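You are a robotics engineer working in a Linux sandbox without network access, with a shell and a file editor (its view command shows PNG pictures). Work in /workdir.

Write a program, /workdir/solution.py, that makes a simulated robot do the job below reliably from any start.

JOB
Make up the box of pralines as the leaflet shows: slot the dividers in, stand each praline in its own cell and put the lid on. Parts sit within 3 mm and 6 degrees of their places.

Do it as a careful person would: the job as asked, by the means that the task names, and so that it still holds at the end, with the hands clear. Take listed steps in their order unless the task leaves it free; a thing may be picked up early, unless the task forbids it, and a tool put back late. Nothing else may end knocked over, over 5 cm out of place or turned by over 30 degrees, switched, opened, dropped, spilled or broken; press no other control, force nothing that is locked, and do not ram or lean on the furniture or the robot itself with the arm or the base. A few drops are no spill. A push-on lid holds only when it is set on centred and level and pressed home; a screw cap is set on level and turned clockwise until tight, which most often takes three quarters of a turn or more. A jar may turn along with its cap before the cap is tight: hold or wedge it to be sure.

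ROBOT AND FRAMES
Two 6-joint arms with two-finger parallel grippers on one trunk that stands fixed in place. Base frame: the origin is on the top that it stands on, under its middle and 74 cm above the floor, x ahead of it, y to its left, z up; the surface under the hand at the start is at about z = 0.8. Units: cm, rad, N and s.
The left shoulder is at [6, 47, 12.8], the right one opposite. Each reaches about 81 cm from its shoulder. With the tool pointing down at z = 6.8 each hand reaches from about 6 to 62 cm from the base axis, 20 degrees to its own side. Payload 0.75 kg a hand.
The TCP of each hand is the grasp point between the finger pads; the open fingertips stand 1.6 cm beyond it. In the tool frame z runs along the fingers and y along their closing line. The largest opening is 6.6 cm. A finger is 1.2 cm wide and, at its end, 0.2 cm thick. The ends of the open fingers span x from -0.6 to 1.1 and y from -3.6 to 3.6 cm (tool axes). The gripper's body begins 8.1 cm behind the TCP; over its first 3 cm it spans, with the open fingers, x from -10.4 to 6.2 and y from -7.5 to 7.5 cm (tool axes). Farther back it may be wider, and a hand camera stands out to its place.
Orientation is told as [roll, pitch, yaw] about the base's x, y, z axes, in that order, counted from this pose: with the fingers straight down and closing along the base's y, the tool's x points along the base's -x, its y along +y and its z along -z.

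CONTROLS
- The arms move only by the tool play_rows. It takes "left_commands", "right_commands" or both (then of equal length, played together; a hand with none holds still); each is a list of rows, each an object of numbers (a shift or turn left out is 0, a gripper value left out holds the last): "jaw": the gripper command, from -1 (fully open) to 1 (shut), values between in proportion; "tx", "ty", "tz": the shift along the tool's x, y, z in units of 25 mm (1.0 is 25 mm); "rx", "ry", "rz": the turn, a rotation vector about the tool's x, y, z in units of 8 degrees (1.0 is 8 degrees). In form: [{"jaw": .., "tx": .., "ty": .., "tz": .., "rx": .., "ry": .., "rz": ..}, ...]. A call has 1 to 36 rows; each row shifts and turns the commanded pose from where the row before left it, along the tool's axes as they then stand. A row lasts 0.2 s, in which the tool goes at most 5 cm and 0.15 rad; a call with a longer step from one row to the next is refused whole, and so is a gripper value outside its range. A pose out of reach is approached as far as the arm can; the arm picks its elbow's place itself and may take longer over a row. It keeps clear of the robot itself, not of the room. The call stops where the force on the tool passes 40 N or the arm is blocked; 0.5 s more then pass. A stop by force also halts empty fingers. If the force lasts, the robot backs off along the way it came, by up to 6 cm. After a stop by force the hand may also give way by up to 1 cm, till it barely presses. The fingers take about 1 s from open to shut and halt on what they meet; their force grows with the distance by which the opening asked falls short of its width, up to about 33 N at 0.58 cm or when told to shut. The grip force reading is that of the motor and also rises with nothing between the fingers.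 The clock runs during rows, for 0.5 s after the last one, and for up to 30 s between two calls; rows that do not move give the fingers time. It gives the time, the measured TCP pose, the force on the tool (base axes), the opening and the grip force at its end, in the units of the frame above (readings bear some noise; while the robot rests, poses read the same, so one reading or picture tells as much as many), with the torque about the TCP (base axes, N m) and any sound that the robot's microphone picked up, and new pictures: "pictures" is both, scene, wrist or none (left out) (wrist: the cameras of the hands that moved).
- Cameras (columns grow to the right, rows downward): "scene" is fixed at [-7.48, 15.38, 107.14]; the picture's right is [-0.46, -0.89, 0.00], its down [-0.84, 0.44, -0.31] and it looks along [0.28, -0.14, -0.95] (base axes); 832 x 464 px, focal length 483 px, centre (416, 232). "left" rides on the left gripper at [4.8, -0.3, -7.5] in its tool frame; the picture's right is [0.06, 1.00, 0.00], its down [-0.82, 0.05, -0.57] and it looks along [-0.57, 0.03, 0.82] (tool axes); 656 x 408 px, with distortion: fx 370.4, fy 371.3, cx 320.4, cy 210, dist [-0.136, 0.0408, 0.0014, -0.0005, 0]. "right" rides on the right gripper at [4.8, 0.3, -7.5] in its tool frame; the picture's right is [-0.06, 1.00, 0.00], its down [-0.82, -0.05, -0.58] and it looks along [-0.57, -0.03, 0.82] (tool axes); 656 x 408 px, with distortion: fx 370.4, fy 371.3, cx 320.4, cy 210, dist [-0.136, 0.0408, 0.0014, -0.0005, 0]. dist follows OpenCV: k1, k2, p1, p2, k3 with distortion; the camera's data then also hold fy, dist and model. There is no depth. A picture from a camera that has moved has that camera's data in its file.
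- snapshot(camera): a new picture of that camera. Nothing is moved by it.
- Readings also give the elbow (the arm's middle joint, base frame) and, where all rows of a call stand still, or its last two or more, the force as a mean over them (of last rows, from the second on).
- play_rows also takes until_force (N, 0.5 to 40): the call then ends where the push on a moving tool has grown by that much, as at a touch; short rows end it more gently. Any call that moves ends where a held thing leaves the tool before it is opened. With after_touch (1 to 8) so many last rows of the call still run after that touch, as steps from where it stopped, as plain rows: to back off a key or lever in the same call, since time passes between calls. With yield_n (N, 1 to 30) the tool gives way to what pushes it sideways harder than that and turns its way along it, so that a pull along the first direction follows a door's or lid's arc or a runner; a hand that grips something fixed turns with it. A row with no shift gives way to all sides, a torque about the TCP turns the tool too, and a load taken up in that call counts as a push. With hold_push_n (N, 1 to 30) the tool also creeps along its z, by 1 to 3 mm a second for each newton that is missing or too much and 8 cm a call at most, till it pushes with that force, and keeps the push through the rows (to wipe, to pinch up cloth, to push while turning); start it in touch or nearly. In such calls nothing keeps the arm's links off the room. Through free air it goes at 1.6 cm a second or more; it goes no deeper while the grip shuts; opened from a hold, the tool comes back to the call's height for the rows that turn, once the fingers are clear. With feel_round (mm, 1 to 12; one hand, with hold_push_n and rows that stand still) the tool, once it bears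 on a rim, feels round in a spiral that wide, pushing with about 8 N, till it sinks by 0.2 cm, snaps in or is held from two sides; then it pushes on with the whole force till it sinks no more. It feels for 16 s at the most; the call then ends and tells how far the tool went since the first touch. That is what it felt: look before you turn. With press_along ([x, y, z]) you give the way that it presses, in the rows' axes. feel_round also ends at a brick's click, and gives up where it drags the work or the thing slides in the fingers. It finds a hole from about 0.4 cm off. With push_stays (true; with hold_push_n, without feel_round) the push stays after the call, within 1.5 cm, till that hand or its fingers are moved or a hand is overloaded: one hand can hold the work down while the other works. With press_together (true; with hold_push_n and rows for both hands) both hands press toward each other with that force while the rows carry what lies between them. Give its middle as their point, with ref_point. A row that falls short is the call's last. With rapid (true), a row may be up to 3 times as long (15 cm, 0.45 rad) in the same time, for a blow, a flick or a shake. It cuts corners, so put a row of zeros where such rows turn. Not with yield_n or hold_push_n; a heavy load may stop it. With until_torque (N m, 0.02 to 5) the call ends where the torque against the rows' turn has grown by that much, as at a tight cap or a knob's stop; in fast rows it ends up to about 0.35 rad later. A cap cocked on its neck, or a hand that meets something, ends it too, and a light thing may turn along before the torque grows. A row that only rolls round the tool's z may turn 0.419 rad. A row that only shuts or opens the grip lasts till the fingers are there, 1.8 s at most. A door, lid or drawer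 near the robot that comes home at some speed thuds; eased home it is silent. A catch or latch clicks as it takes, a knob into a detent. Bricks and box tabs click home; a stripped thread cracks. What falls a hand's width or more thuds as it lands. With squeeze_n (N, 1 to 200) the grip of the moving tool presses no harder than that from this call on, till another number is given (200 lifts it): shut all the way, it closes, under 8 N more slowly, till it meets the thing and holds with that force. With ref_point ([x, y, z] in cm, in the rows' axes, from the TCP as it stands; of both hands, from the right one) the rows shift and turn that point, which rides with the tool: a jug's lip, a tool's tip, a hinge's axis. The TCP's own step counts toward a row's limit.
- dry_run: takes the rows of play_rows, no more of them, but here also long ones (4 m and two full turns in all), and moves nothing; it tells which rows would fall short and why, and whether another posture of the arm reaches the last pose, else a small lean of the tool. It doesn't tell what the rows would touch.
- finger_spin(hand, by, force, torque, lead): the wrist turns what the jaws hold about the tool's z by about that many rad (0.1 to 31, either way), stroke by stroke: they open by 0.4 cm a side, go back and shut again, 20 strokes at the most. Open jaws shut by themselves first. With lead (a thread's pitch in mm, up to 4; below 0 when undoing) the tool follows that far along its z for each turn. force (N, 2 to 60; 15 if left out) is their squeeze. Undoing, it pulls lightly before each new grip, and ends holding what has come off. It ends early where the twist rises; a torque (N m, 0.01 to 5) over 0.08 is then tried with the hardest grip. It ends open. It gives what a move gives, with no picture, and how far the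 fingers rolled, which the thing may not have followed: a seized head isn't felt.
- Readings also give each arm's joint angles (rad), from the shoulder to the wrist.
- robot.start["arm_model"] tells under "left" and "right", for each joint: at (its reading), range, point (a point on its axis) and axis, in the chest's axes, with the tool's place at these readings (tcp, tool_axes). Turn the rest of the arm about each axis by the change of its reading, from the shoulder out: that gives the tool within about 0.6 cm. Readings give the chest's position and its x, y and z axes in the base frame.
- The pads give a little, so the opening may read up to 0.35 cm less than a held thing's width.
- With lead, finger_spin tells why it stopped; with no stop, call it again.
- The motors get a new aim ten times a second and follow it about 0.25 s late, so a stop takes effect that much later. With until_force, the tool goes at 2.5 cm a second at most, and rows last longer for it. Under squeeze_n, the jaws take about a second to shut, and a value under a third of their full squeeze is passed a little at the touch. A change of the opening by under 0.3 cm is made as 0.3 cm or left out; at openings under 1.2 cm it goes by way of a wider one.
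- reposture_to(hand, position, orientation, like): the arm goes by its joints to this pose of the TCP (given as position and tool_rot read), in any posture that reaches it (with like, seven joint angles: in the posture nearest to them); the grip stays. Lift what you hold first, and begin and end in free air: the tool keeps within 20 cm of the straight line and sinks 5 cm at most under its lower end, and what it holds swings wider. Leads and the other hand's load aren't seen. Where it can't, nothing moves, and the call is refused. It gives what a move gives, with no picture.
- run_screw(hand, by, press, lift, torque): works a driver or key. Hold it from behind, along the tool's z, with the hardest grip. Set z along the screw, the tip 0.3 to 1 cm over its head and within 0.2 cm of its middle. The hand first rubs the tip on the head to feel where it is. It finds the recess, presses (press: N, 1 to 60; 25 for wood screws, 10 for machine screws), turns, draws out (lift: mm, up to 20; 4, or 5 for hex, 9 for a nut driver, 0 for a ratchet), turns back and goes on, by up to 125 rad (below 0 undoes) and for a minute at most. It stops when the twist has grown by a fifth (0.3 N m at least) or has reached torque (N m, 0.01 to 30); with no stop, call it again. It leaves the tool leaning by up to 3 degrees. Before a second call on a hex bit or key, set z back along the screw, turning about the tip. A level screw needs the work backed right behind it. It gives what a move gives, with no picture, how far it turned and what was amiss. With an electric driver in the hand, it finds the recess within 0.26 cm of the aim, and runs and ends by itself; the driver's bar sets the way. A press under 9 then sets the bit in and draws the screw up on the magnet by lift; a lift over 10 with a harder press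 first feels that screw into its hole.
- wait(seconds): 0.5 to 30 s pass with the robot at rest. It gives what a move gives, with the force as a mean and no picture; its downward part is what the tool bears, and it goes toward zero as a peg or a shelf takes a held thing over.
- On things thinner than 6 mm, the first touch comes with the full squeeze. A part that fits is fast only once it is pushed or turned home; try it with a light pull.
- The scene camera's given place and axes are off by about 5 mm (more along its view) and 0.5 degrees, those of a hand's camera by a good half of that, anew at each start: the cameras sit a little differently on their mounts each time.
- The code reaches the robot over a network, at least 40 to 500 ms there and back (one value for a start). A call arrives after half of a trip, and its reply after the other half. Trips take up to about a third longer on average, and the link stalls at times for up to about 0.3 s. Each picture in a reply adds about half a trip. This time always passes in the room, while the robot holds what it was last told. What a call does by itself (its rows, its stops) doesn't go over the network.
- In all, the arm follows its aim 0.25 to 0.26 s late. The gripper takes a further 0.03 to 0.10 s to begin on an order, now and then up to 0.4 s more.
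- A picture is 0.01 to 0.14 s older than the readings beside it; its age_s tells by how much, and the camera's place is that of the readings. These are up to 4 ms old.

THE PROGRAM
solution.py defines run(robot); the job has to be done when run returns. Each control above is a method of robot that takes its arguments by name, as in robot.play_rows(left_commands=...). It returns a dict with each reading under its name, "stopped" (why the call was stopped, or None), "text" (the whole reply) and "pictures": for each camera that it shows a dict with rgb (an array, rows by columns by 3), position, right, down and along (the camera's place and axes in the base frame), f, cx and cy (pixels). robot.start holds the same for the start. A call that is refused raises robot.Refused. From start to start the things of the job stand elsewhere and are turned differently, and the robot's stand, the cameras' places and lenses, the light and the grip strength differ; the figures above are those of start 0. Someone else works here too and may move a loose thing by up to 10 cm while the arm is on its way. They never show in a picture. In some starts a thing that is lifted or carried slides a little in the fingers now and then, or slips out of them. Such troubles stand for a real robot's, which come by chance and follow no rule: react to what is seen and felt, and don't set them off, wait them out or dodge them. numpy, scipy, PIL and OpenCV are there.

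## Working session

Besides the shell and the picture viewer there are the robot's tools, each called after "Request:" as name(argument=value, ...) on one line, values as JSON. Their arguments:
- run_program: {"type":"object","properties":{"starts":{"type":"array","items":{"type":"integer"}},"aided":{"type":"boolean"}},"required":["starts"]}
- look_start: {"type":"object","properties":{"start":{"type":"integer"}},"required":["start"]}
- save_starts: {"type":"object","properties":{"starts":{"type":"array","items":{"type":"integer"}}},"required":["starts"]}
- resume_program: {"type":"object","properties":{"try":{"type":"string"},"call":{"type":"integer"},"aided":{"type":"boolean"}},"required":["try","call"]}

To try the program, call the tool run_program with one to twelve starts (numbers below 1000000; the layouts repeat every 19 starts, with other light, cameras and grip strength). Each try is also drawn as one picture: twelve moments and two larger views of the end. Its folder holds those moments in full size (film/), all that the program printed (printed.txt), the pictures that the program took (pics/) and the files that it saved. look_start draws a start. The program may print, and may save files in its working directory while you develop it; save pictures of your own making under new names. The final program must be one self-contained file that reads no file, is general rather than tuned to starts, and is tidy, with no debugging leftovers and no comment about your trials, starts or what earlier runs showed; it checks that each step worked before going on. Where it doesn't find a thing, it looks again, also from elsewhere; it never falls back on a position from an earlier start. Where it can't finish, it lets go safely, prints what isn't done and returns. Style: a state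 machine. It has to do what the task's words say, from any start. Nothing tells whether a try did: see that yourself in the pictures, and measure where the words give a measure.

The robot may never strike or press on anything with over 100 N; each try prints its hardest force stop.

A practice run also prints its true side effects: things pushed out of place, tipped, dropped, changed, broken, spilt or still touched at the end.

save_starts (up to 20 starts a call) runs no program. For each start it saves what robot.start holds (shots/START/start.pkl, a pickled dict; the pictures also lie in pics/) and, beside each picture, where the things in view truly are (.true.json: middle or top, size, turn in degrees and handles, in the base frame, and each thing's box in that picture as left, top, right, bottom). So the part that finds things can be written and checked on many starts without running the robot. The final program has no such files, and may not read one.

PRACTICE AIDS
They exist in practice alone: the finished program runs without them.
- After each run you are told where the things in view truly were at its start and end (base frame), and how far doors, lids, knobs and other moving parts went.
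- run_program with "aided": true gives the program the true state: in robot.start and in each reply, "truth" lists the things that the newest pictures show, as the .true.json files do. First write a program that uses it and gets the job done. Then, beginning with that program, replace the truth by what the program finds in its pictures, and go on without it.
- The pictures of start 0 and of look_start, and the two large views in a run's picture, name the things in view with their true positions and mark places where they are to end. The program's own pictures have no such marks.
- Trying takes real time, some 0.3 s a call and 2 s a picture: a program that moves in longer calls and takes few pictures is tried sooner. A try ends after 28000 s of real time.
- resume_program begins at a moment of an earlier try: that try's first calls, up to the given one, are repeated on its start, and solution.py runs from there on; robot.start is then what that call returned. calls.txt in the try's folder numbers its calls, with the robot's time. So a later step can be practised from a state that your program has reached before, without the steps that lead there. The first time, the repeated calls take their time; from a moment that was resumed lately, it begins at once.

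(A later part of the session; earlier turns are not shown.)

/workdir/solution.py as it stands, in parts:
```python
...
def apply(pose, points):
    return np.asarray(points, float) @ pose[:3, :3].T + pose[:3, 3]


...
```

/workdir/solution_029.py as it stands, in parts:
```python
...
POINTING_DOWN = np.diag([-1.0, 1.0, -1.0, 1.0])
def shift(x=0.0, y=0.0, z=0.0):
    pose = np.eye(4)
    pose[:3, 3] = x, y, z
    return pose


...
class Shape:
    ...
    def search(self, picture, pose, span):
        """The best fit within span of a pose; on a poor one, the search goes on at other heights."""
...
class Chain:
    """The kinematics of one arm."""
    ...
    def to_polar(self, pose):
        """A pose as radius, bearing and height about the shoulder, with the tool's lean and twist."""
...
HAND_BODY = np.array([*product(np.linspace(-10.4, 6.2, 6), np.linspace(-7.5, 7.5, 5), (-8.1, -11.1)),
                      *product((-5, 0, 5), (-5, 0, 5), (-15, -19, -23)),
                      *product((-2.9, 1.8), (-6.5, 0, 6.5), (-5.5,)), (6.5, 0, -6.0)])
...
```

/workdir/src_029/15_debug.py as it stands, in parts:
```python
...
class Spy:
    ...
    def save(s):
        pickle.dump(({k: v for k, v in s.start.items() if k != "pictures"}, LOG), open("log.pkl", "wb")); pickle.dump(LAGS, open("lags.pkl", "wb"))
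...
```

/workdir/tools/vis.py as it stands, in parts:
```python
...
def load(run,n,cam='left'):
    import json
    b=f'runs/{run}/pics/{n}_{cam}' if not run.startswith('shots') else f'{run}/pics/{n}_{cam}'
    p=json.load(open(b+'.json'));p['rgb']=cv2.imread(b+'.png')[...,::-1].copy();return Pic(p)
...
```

```bash
cd /workdir && cp solution_029.py solution.py && cp runs/032_start38001/probe.pkl /workdir/probe1.pkl && cat > /tmp/an.py <<'E'
import pickle,re,sys,collections
sys.path.insert(0,'/workdir')
from solution_029 import *
out,model,chest=pickle.load(open('/workdir/probe1.pkl','rb'))
print(model['right'])
why=collections.Counter()
B=[]
for name,poses,text in out:
    m=re.search(r'row (\d+): ([^;]+); short by ([\d.]+) cm',text)
    why[m.group(2) if m else text[:40]]+=1
    if m and "body" in m.group(2):
        k=int(m.group(1))-1
        B.append((name,poses[k],float(m.group(3)),k))
print(why)
def gap(pose):
    p=apply(pose,np.r_[HAND_BODY,[(0,-4,1.6),(0,4,1.6)]])
    d=np.hypot(p[:,0],p[:,1]); return d.min(),p[d.argmin()],np.r_[HAND_BODY,[(0,-4,1.6),(0,4,1.6)]][d.argmin()]
G=[gap(b[1]) for b in B]
print(np.percentile([g[0] for g in G],[0,5,25,50,75,95,100]))
for i in np.argsort([-g[0] for g in G])[:40]:
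    print(B[i][0],B[i][3],B[i][2],np.round(G[i][0],1),np.round(G[i][1],1),np.round(G[i][2],1),np.round(B[i][1][:3,3],1),np.round(B[i][1][:3,2],2))
free=[gap(p[-1])[0] for n,p,t in out if 'every' in t]
print(np.percentile(free,[0,5,25,50,75,95,100]))
E
python /tmp/an.py
```

```text
{'at': [0.68068, -0.00384, 0.0, 1.60884, -0.00105, 1.55125, 0.67527], 'range': [[-3.05433, 3.05433], [-1.81514, 1.22173], [0.0, 0.0], [0.03491, 3.10669], [-3.05433, 3.05433], [-1.8326, 2.19911], [-3.05433, 3.05433]], 'point': [[6.0, -47.0, -4.8], [6.0, -47.0, 0.0], [6.0, -47.0, 0.0], [10.54, -43.33, 30.03], [26.07, -30.75, 29.34], [33.84, -24.46, 29.0], [33.73, -24.56, 18.53]], 'axis': [[0.0, 0.0, 1.0], [-0.6293, 0.7772, 0.0], [0.0, 0.0, 0.0], [-0.6293, 0.7772, 0.0], [0.7767, 0.6289, -0.0342], [-0.6293, 0.7771, -0.0011], [-0.0107, -0.0101, -0.9999]], 'slides': [False, False, False, False, False, False, False], 'tcp': [33.63, -24.66, 9.03], 'tool_axes': [[-0.9999, -0.0045, 0.01], [-0.0046, 0.9999, -0.0101], [-0.0099, -0.0101, -0.9999]]}
Counter({'every row is in reach': 563, "the arm would meet the robot's body": 308, 'joint 6 at its end (1 is at the shoulder)': 29})
[0.05502668 0.26201025 0.66897449 1.04333536 1.4271182  2.49990402
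 5.56249453]
left 29 0.5 5.6 [ 4.1 -3.7 13.8] [ 6.2 -3.8 -8.1] [ 7.6 -2.   3.6] [-0.35  0.4  -0.85]
left 30 0.4 4.8 [ 4.8 -0.7  4.6] [ 0.  -4.   1.6] [7.4 2.5 5.9] [-0.54  0.27 -0.8 ]
right 29 1.0 4.8 [ 4.8 -0.1  2.7] [ 0.  -4.   1.6] [7.5 3.  4. ] [-0.5   0.27 -0.82]
right 16 0.4 3.8 [ 3.7  0.8 22.3] [ -5.   0. -23.] [17.8 -2.4  3.7] [ 0.42 -0.1  -0.9 ]
right 25 0.5 3.3 [ 1.4 -3.  22.6] [ -5.   0. -23.] [ 12.5 -13.4   4.7] [ 0.34 -0.32 -0.88]
right 27 0.9 3.3 [ 0.7  3.2 16.7] [  2.9  -7.5 -11.1] [ 8.  10.6  7.8] [ 0.41 -0.01 -0.91]
right 21 0.8 3.2 [ 1.5  2.8 10.1] [  2.9  -7.5 -11.1] [13.2  5.6  3.5] [ 0.58 -0.27 -0.77]
right 32 1.0 3.2 [ 3.   1.1 13.9] [ 6.2 -3.8 -8.1] [4.9 5.2 4. ] [-0.38 -0.07 -0.92]
right 31 0.4 2.9 [ 2.5  1.4 10.8] [ 6.5  0.  -6. ] [6.3 0.2 2.9] [-0.33  0.11 -0.94]
left 24 0.4 2.9 [ 2.8 -0.5 11.2] [ -0.4  -7.5 -11.1] [12.   3.   2.1] [ 0.18  0.51 -0.84]
left 30 0.4 2.8 [ 2.2 -1.7 12. ] [-3.8 -7.5 -8.1] [ 6.  -8.4  3.2] [-0.43 -0.39 -0.81]
left 31 0.8 2.8 [ 0.8  2.7 12. ] [ -0.4   7.5 -11.1] [7.5 9.1 2.2] [ 0.44 -0.08 -0.89]
right 29 0.8 2.7 [ 0.9  2.6 18.1] [ -0.4  -7.5 -11.1] [6.8 8.5 7.7] [ 0.36 -0.12 -0.93]
right 33 0.8 2.6 [-0.1  2.6 10.9] [-0.4  7.5 -8.1] [3.6 9.4 2.9] [ 0.15 -0.04 -0.99]
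right 31 0.5 2.6 [ 2.2  1.3 12.5] [ 6.2  7.5 -8.1] [ 6.9 -4.9  2.6] [-0.39 -0.15 -0.91]
left 34 1.0 2.5 [ 2.5 -0.   8.4] [ 0.  -4.   1.6] [4.5 3.6 9.8] [-0.52  0.15 -0.84]
right 28 0.7 2.5 [ 2.4  0.7 14.5] [ -3.8   7.5 -11.1] [7.8 6.5 3.1] [-0.24  0.46 -0.85]
right 31 0.4 2.5 [ 1.3 -2.1 18.5] [-10.4   3.8  -8.1] [ 6.4 -0.8  5.9] [-0.5   0.3  -0.81]
right 29 0.7 2.5 [ 2.1 -1.4 11.5] [ 2.9  7.5 -8.1] [ 8.5 -5.4  3. ] [-0.18 -0.45 -0.87]
left 25 0.7 2.4 [1.6 1.7 7.4] [ 2.9 -7.5 -8.1] [11.4  4.2  2.1] [ 0.44 -0.3  -0.85]
right 21 0.4 2.3 [ 1.4 -1.9 23.3] [ -5.   0. -23.] [15.  -9.7  5.8] [ 0.43 -0.25 -0.87]
left 31 0.4 2.3 [ 1.9  1.3 16.1] [  6.2  -7.5 -11.1] [7.2 6.8 3.4] [-0.34  0.43 -0.83]
left 26 0.3 2.3 [ 2.1 -0.9  9.6] [ -3.8  -7.5 -11.1] [11.   7.   2.4] [ 0.09  0.54 -0.83]
right 23 0.6 2.3 [ 1.7  1.5 12.4] [ 2.9 -7.5 -8.1] [11.8  4.6  8. ] [ 0.57 -0.31 -0.77]
right 27 0.3 2.3 [ 2.3 -0.1 15.4] [  6.2   7.5 -11.1] [ 9.6 -1.8  2.7] [-0.09 -0.5  -0.86]
right 32 0.7 2.3 [ 2.3  0.3 15. ] [ 6.2  7.5 -8.1] [ 6.3 -6.   4.8] [-0.5  -0.3  -0.81]
right 32 0.4 2.3 [ 1.5  1.7 12.2] [ 6.2  7.5 -8.1] [ 6.2 -5.4  2.8] [-0.24 -0.02 -0.97]
right 22 0.5 2.2 [ 2.1  0.8 11.7] [-10.4   0.  -11.1] [13.5 -2.8  2.2] [ 0.14 -0.04 -0.99]
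left 29 0.6 2.1 [ 1.  -1.9 14.4] [ -0.4  -7.5 -11.1] [ 7.  -6.4  3.3] [-0.07 -0.12 -0.99]
right 33 0.5 2.1 [-0.8 -1.9 13.6] [-7.1  3.8 -8.1] [ 5.3 -4.   4.2] [-0.12  0.17 -0.98]
right 30 1.0 2.1 [ 1.  -1.8 17.8] [-7.1  0.  -8.1] [ 7.5 -3.1  9.3] [-0.06  0.01 -1.  ]
right 28 0.7 2.1 [ 2.  -0.3 12.1] [ 2.9  7.5 -8.1] [ 9.1 -3.7  3.7] [-0.1  -0.55 -0.83]
right 30 0.4 2.0 [ 1.6 -1.2 12.5] [ 6.2 -3.8 -8.1] [7.  0.4 3.3] [-0.2   0.1  -0.97]
right 31 0.6 1.9 [ 0.6 -1.8 35.4] [  0.   0. -15.] [ 6.2  0.7 21.7] [ 0.38  0.17 -0.91]
right 19 0.5 1.9 [1.5 1.1 9.5] [  6.2  -7.5 -11.1] [14.6  6.5  5.1] [ 0.64 -0.11 -0.76]
right 32 0.8 1.9 [ 1.9 -0.2 15.2] [ 6.2 -3.8 -8.1] [5.  4.3 5.8] [-0.24 -0.05 -0.97]
right 31 0.6 1.9 [-0.4 -1.8 10. ] [-10.4   3.8 -11.1] [  8.1 -14.2   5.5] [ 0.17 -0.46 -0.87]
right 34 0.5 1.8 [ 0.5 -1.8 16.1] [  2.9  -7.5 -11.1] [ 5.1 -8.1  4.8] [ 0.39  0.15 -0.91]
right 32 0.4 1.8 [ 1.4 -1.1 12. ] [-0.4  7.5 -8.1] [ 6.4 -7.   4.1] [-0.11 -0.16 -0.98]
right 27 0.8 1.8 [ 1.4 -1.1 10.7] [ 2.9  7.5 -8.1] [8.9 3.4 3.4] [ 0.    0.22 -0.98]
[ 0.05438634  0.37285599  1.10306099  2.39974518  5.51941453  9.33597155
 13.74261398]
```

```bash
cd /workdir && cat src/15_debug.py && cat > /tmp/an2.py <<'E'
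import pickle,re,sys,collections
sys.path.insert(0,'/workdir')
from solution_029 import *
out,model,chest=pickle.load(open('/workdir/probe1.pkl','rb'))
ch={n:Chain(model[n],np.array(chest)) for n in model}
k=0
for name,poses,text in out:
    if 'joint 6' in text:
        k+=1
        if k<12: print(name,np.round(ch[name].to_polar(poses[0]),2),text[:60],text[-250:])
p=shift(9.96,-12.07,11.72); p[:3,:3]=Rotation.from_euler('xyz',[-0.382,0.401,2.143]).as_matrix(); p=p@POINTING_DOWN
q=apply(p,HAND_BODY); d=np.hypot(q[:,0],q[:,1]); print(d.min(),HAND_BODY[d.argmin()],apply(p,(0,0,-20)))
E
python /tmp/an2.py; for s in 38005 38006 38009 38010 38011 38016; do echo == $s; cat runs/029_start$s/printed.txt; done
```

```text
import pickle, time
np.set_printoptions(suppress=True, linewidth=200, precision=2)
LOG = []
LAGS = []
STATE = dict(tag="", truth=None, extra={})
def note(*a):
    print(*[round(x, 2) if isinstance(x, float) else x for x in a], flush=True)
def record(picture):
    a = picture.arm
    picture.index = len(LOG)
    LOG.append(dict(tag=STATE["tag"], cam=a.name if a else "scene", data={k: v for k, v in picture.data.items() if k != "rgb"},
                    sum=int(picture.data["rgb"].sum()), joints=picture.joints, opening=picture.opening, truth=STATE["truth"],
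                    errors=a.joint_errors.copy() if a else None, mount=a.mount.copy() if a else None, extra=dict(STATE["extra"])))
class Spy:
    def __init__(s, robot):
        s.robot = robot; s.start = robot.start; s.Refused = robot.Refused; s.calls = 0; s.clock = 0; STATE['spy'] = s
    def __getattr__(s, name):
        def call(**k):
            r = getattr(s.robot, name)(**k); s.calls += 1
            if r.get("truth"): STATE["truth"] = r["truth"]
            s.clock = r.get("clock", s.clock)
            return r
        return call
    def save(s):
        pickle.dump(({k: v for k, v in s.start.items() if k != "pictures"}, LOG), open("log.pkl", "wb")); pickle.dump(LAGS, open("lags.pkl", "wb"))
def mm(v): return np.asarray(v) * np.repeat([10, 57.3], 3)
def saving(run):
    def wrapped(robot):
        try: run(robot)
        finally:
            STATE["spy"].save(); note("calls", STATE["spy"].calls, "clock", STATE["spy"].clock); print(" " * 3000)
    return wrapped
PEEK, DROPS, STOP_AT, MAX_CALLS, HARD = False, 0, 99, 9000, False
def hard_squeeze(job, arm):
    if HARD and not STATE.get("hard"):
        STATE["hard"] = f = {21: 200, 26: 16}.get(round(job.room.box[0, 3] / 5 - 0.2) * 5 + 1, 11)
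        arm.squeeze(f); arm.play([{}] * 5); note("  HARD", f, arm.opening, arm.grip_force); arm.squeeze(2.5)
def peek(arm, label):
    if PEEK and STATE["truth"] is not None:
        tag = STATE["tag"]; STATE["tag"] = f"peek {label} {tag}"; arm.look(); STATE["tag"] = tag
def test_drop(job, arm, rise, height, load):
    rng = STATE.setdefault("rng", np.random.default_rng(int(abs(job.robot.start["left_position"][0]) * 1000)))
    if not DROPS or not job.holds() or not job.plan.cell or rng.random() > (0.5 if len(load) else DROPS) or STATE.get("dropped", 0) >= 5 + bool(len(load)) or STATE.get("lid dropped"): return
    STATE["dropped"] = STATE.get("dropped", 0) + 1; STATE["lid dropped"] = bool(len(load))
    a, b = arm.pose, shift(z=rise) @ job.plan.goal @ job.grip
    share = rng.choice([1, 1, rng.uniform(0.3, 1)])
    polar = arm.chain.to_polar(a) * (1 - share) + share * arm.chain.to_polar(b); polar[2] = max(polar[2], height)
    arm.travel(job.room.make_way(shift(*rng.uniform(-1.5, 1.5, 2)) @ arm.chain.from_polar(polar), load), height, 2.2, load)
    note("  TEST DROP", job.thing.kind.name, float(share), arm.pose[:3, 3])
    arm.open_to(WIDEST)
right [41.23  0.97 10.42 -0.34 -0.24  2.18] right hand would fall short: row 1, 2, 3, 4, 5, 6, 7, 8, 9,  , 26, 27, 28, 29, 30, 31, 32, 33, 34, 35 (row 1: joint 6 at its end (1 is at the shoulder); short by 11.1 cm and 1.03 rad; no clear posture reaches the last pose from here; it does with the tool turned by [0.192, 0.14, 0.105] rad about the base axes)
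right [55.05  1.15  8.53 -0.08 -0.06  2.24] right hand would fall short: row 1, 2, 3, 4, 5, 6, 7, 8, 9,  26, 27, 28, 29, 30, 31, 32, 33, 34, 35 (row 1: joint 6 at its end (1 is at the shoulder); short by 14.9 cm and 0.873 rad; no clear posture reaches the last pose from here; it does with the tool turned by [0.035, 0.524, 0.035] rad about the base axes)
right [52.38  1.12 23.39 -0.11 -0.08  2.2 ] right hand would fall short: row 1, 2, 3, 4, 5, 6, 7, 8, 9,   26, 27, 28, 29, 30, 31, 32, 33, 34, 35 (row 1: joint 6 at its end (1 is at the shoulder); short by 13.0 cm and 0.89 rad; no clear posture reaches the last pose from here; it does with the tool turned by [0.209, 0.157, 0.035] rad about the base axes)
left [55.33 -1.16  2.57  0.15 -0.12 -2.26] left hand would fall short: row 1, 2, 3, 4, 5, 6, 7, 8, 9, 1  5, 6, 7, 8, 9, 10, 11, 12, 13, 14, 15, 16, 17, 18, 19, 20, 21, 22, 23, 24, 25, 26, 27, 28, 29, 30, 31, 32, 33, 34, 35 (row 1: joint 6 at its end (1 is at the shoulder); short by 16.0 cm and 0.89 rad; no clear posture reaches the last pose from here)
right [51.58  1.12  4.62  0.26  0.14  2.05] right hand would fall short: row 1, 2, 3, 4, 5, 6, 7, 8, 9,   5, 6, 7, 8, 9, 10, 11, 12, 13, 14, 15, 16, 17, 18, 19, 20, 21, 22, 23, 24, 25, 26, 27, 28, 29, 30, 31, 32, 33, 34, 35 (row 1: joint 6 at its end (1 is at the shoulder); short by 14.6 cm and 0.96 rad; no clear posture reaches the last pose from here)
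right [46.66  1.05 15.84  0.46  0.37  2.25] right hand would fall short: row 1, 2, 3, 4, 5, 6, 7, 8, 9,   5, 6, 7, 8, 9, 10, 11, 12, 13, 14, 15, 16, 17, 18, 19, 20, 21, 22, 23, 24, 25, 26, 27, 28, 29, 30, 31, 32, 33, 34, 35 (row 1: joint 6 at its end (1 is at the shoulder); short by 9.8 cm and 0.785 rad; another posture of the arm reaches the last pose)
right [47.42  1.06 17.08  0.14  0.13  2.3 ] right hand would fall short: row 1, 2, 3, 4, 5, 6, 7, 8, 9,  5, 6, 7, 8, 9, 10, 11, 12, 13, 14, 15, 16, 17, 18, 19, 20, 21, 22, 23, 24, 25, 26, 27, 28, 29, 30, 31, 32, 33, 34, 35 (row 1: joint 6 at its end (1 is at the shoulder); short by 10.1 cm and 0.785 rad; another posture of the arm reaches the last pose)
left [41.09 -0.97 23.63  0.18 -0.14 -2.23] left hand would fall short: row 1, 2, 3, 4, 5, 6, 7, 8, 9, 1 , 5, 6, 7, 8, 9, 10, 11, 12, 13, 14, 15, 16, 17, 18, 19, 20, 21, 22, 23, 24, 25, 26, 27, 28, 29, 30, 31, 32, 33, 34, 35 (row 1: joint 6 at its end (1 is at the shoulder); short by 8.5 cm and 0.89 rad; another posture of the arm reaches the last pose)
right [45.66  1.04  9.64 -0.09 -0.07  2.22] right hand would fall short: row 1, 2, 3, 4, 5, 6, 7, 8, 9,   5, 6, 7, 8, 9, 10, 11, 12, 13, 14, 15, 16, 17, 18, 19, 20, 21, 22, 23, 24, 25, 26, 27, 28, 29, 30, 31, 32, 33, 34, 35 (row 1: joint 6 at its end (1 is at the shoulder); short by 11.5 cm and 0.89 rad; no clear posture reaches the last pose from here)
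left [54.64 -1.15  5.82  0.41 -0.31 -2.22] left hand would fall short: row 1, 2, 3, 4, 5, 6, 7, 8, 9, 1 5, 6, 7, 8, 9, 10, 11, 12, 13, 14, 15, 16, 17, 18, 19, 20, 21, 22, 23, 24, 25, 26, 27, 28, 29, 30, 31, 32, 33, 34, 35 (row 1: joint 6 at its end (1 is at the shoulder); short by 17.2 cm and 1.012 rad; no clear posture reaches the last pose from here)
left [46.02 -1.05 12.93 -0.06  0.05 -2.26] left hand would fall short: row 1, 2, 3, 4, 5, 6, 7, 8, 9, 1 5, 6, 7, 8, 9, 10, 11, 12, 13, 14, 15, 16, 17, 18, 19, 20, 21, 22, 23, 24, 25, 26, 27, 28, 29, 30, 31, 32, 33, 34, 35 (row 1: joint 6 at its end (1 is at the shoulder); short by 10.4 cm and 0.838 rad; another posture of the arm reaches the last pose)
1.8302954081396772 [-10.4   -3.75 -11.1 ] [ -0.23051334 -10.01690374  28.80620009]
== 38005
Setback: the divider did not go into its slots
Setback: the divider did not go into its slots
Setback: the divider did not go into its slots
The box is made up.
== 38006
Setback: the divider did not go into its slots
Setback: the divider did not go into its slots
Setback: the right arm was stopped: stopped in row 3 (right hand): the held thing left the tool; the commanded pose is now the measured one
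Setback: the fingers do not hold the dark praline
Setback: the right arm was stopped: stopped in row 15 (right hand): the held thing left the tool; the commanded pose is now the measured one
Setback: the dark praline slipped out of the fingers
The box is made up.
== 38009
Setback: the left arm was stopped: stopped in row 12 (left hand): the held thing left the tool; the commanded pose is now the measured one
Setback: the dark praline slipped out of the fingers
Setback: the lid has turned in the fingers
The box is made up.
== 38010
Setback: the divider did not go into its slots
Setback: the cherry praline has moved
Setback: the layered praline is not where it was
Setback: the left arm was stopped: stopped in row 5 (left hand): the held thing left the tool; the commanded pose is now the measured one
Setback: the lid slipped out of the fingers
Setback: the lid has turned in the fingers
The box is made up.
== 38011
Setback: the right arm was stopped: stopped in row 5 (right hand): the held thing left the tool; the commanded pose is now the measured one
Setback: the dark praline slipped out of the fingers
Setback: the lid is not where it was
Setback: no lid is in sight
The box is made up.
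== 38016
Setback: the divider did not go into its slots
Setback: the lid has turned in the fingers
The box is made up.
```

View /workdir/runs/029_start38005/film.png

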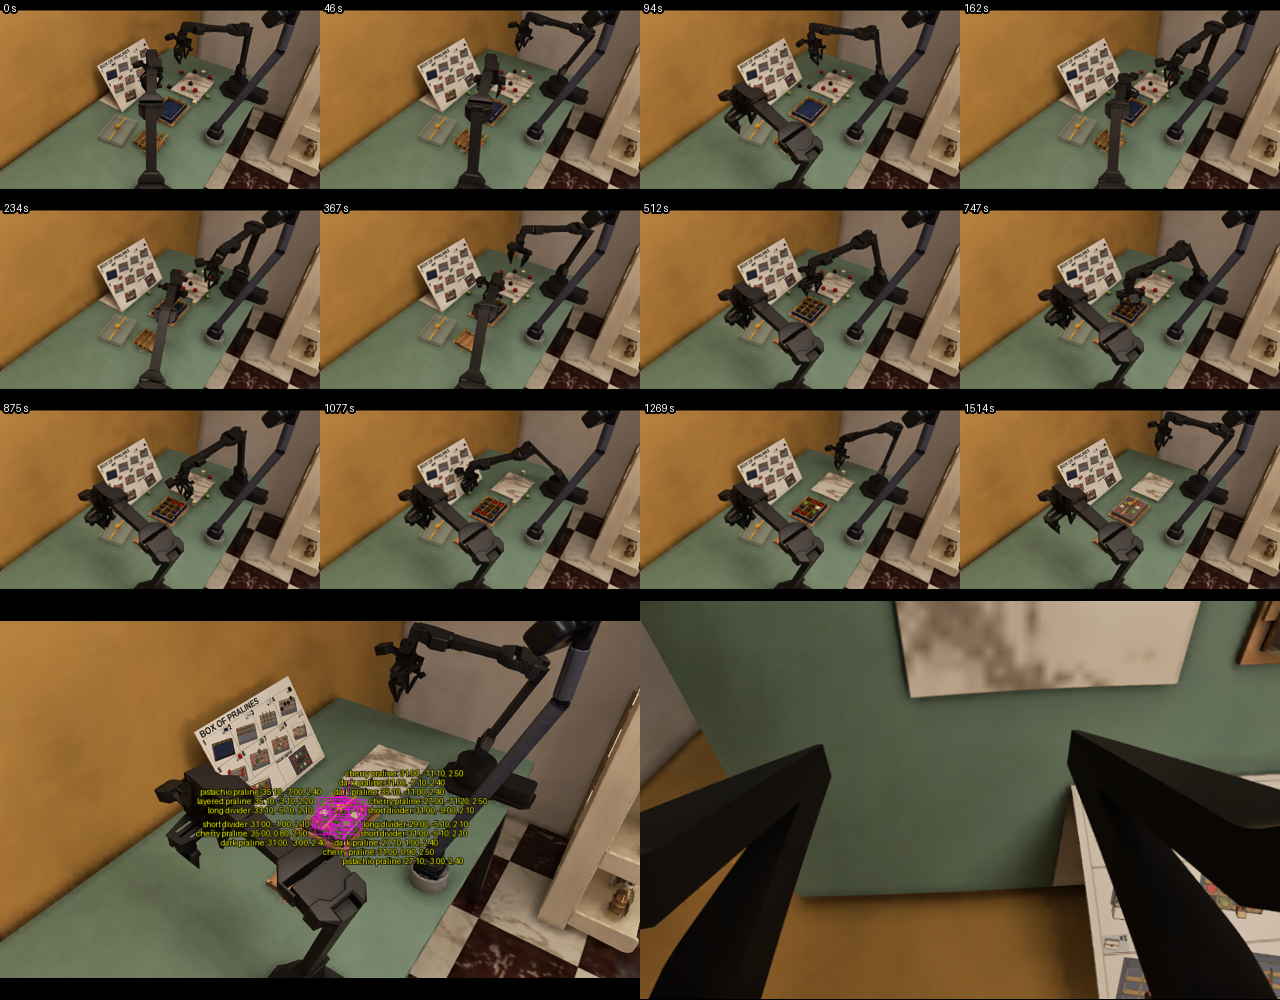

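```bash
cd /workdir && ls runs/029_start38005/pics/*.png | xargs -n1 basename | tail -32 | tr '\n' ' '; python - <<'E'
from PIL import Image
import glob
fs=sorted(glob.glob('runs/029_start38005/pics/*.png'))
fs=[f for f in fs if 'right' in f][-9:-3]
print(fs)
W=Image.new('RGB',(656*3,408*2))
for i,f in enumerate(fs):
    W.paste(Image.open(f),(656*(i%3),408*(i//3)))
W.save('/tmp/v.png')
E
cat src/35_pralines.py | head -120
```

```text
574_right.png 577_right.png 582_right.png 593_right.png 595_right.png 597_right.png 602_right.png 604_right.png 606_right.png 609_right.png 615_right.png 623_right.png 625_right.png 628_right.png 631_right.png 642_right.png 644_right.png 646_right.png 649_right.png 651_right.png 653_right.png 657_right.png 659_right.png 661_right.png 665_left.png 667_left.png 669_left.png 672_left.png 678_left.png 690_left.png 692_left.png 694_left.png ['runs/029_start38005/pics/642_right.png', 'runs/029_start38005/pics/644_right.png', 'runs/029_start38005/pics/646_right.png', 'runs/029_start38005/pics/649_right.png', 'runs/029_start38005/pics/651_right.png', 'runs/029_start38005/pics/653_right.png']
# ---------------------------------------------------------------- pralines

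SLAB = 1.4  # the height of the marble slab
UPRIGHT = 0.12  # the largest tilt that counts as standing


class Body:
    """A convex body from a profile of (radius, height, whether that ring shows as a line), its origin half way up.

    lines are further edges that show from above. Steps in tone under faint count for little.
    Red foil mirrors its surroundings at its rim; there its true outline shows as a small step in red.
    """

    def __init__(self, sides, profile, faint, lines=(), foil=False):
        radii, heights, marked = np.array(profile, float).T
        self.radius, self.height, self.faint, self.foil = radii.max(), heights.max(), faint, foil
        angles = 2 * np.pi * (np.arange(sides) + 0.5) / sides
        ring = np.c_[np.cos(angles), np.sin(angles), np.zeros(sides)] / np.cos(np.pi / sides)
        corners = radii[:, None, None] * ring + (heights - self.height / 2)[:, None, None] * UP
        around, upward = np.roll(corners, -1, 1) - corners, np.diff(corners, axis=0)
        walls = unit(np.cross(around[:-1], upward))
        faces = np.concatenate([np.tile(-UP, (1, sides, 1)), walls, np.tile(UP, (1, sides, 1))])
        edges = [(corners[i, j], around[i, j], faces[i, j], faces[i + 1, j], marked[i])
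                 for i, j in np.ndindex(around.shape[:2])]
        edges += [(corners[i, j], upward[i, j], walls[i, j], walls[i, j - 1], 0)
                  for i, j in np.ndindex(upward.shape[:2])]
        edges += [(start, end - start, UP, UP, 1) for start, end in np.array(lines)]
        pieces = []
        for start, along, *rest in edges:
            count = max(1, round(np.linalg.norm(along) / 0.25))
            pieces += [(start + along * (k + 0.5) / count, along / count, *rest) for k in range(count)]
        self.points, self.steps, self.one_face, self.other_face, self.marked = map(np.array, zip(*pieces))
        self.corners = corners.reshape(-1, 3)

    def rest_height(self, pose):
        """How high the middle is over the lowest point."""
        return -(self.corners @ pose[2, :3]).min()

    def width(self, pose, direction):
        return np.ptp(self.corners @ (direction @ pose[:3, :3]))

    def visible(self, poses, eye):
        """For many poses: the indices of the pose and of each piece of edge that shows from a place."""
        eyes = np.einsum("nij,ni->nj", poses[:, :3, :3], eye - poses[:, :3, 3])
        one, other = (eyes @ face.T > (face * self.points).sum(1) for face in (self.one_face, self.other_face))
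        return np.nonzero((one != other) | (one & (self.marked > 0)))


@dataclass(eq=False)
class Kind:
    """A kind of loose thing. It stands out by contrast or more in the blend mix of log red, green and blue,
    and colours bounds its log ratios of red to green and of green to blue."""
    name: str
    body: Body
    grip_height: float
    mix: tuple
    contrast: float
    colours: tuple
    least_merit: float = 3.0
    squeeze: float = 2.5

    @property
    def seat_height(self):
        """How high its middle is when it is in its place."""
        return FLOOR + self.body.height / 2 + LID_HEIGHT * (self is LID)

    def has_colour(self, logs):
        ratios, (low, high) = -np.diff(logs, axis=-1), np.transpose(self.colours)
        return ((ratios > low) & (ratios < high)).all(-1)


DARK = Kind(
    "dark praline",
    Body(32, [(1.39, 0, 1), (1.38, 1.25, 0), (1.18, 1.79, 0), (0.92, 2.09, 1), (0.73, 2.18, 1), (0.46, 2.27, 0)], 0.3),
    grip_height=1.05, mix=(1, -1.7, 0), contrast=0.3, colours=((0.08, 0.95), (-0.25, 0.7)))
CHERRY = Kind(
    "cherry praline",
    Body(32, [(1.0, 0, 1), (1.4, 0.51, 0), (1.4, 1.58, 0), (0.99, 2.2, 0), (0.33, 2.49, 0)], 0.7, foil=True),
    grip_height=1.1, mix=(1, -1, 0), contrast=0.6, colours=((1.1, 4), (-0.6, 0.4)), least_merit=1.8)
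PISTACHIO = Kind(
    "pistachio praline",
    Body(32, [(1.17, 0, 1), (1.38, 0.27, 0), (1.38, 1.96, 1), (1.09, 2.25, 1)], 0.2),
    grip_height=1.4, mix=(-1, 2, -1), contrast=0.2, colours=((-0.4, 0), (0.5, 1.6)))
LAYERED = Kind(
    "layered praline",
    Body(4, [(1.17, 0, 1), (1.17, 0.85, 1), (1.17, 1.43, 1), (1.17, 2.28, 1)], 0.25),
    grip_height=1.3, mix=(0.3, 1, -1.02), contrast=0.05, colours=((0, 0.3), (0.13, 0.52)))
PRALINES = [DARK, CHERRY, PISTACHIO, LAYERED]  # in the leaflet's order
ROUND = PRALINES[:3]
PATTERN = {(PITCH * (1 - row), PITCH * (1.5 - column)): kind
           for row, kinds in enumerate([(CHERRY, LAYERED, PISTACHIO, DARK),
                                        (CHERRY, DARK, DARK, CHERRY),
                                        (DARK, PISTACHIO, LAYERED, CHERRY)]) for column, kind in enumerate(kinds)}

ON_TOP = (0, 0)  # the cell of the lid
LID_HEIGHT = 3.15
LID_OUTLINE = np.concatenate([lattice((9.3, 3.1), (7.3, 3.65), (0, 1)) - z * UP for z in (1.1, 1.1 + LID_HEIGHT)])
RIBBON = [[(2.2 * end, side, -1.135), (9 * end, side, -1.135)] for end in (1, -1) for side in (0.39, -0.39)]
RIBBON += [[(9 * end, -0.39, -1.135), (9 * end, 0.39, -1.135)] for end in (1, -1)]
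LID = Kind(
    "lid",
    Body(24, [(1.08, 0, 0), (1.52, 0.72, 0), (1.58, 1.3, 0), (1.43, 1.75, 0), (1.02, 2.27, 0)], 0.5, RIBBON),
    grip_height=0.55, mix=(0.5, 0.5, -1), contrast=0.25, colours=((0.05, 0.7), (0.55, 2)), least_merit=4.0, squeeze=9.0)


@dataclass(eq=False)
class Thing:
    """A praline, or the lid by its bow, with the pose of its middle and how sure the sighting is."""
    kind: Kind
    pose: np.ndarray
    merit: float = 0.0
    ray: tuple = (0, 0, -1)

    @property
    def place(self):
        return self.pose[:3, 3]

    def on_ray(self, height):
        """The place at a height on the ray along which it was seen."""
        return self.place + np.array(self.ray) * (height - self.place[2]) / min(self.ray[2], -0.2)
```

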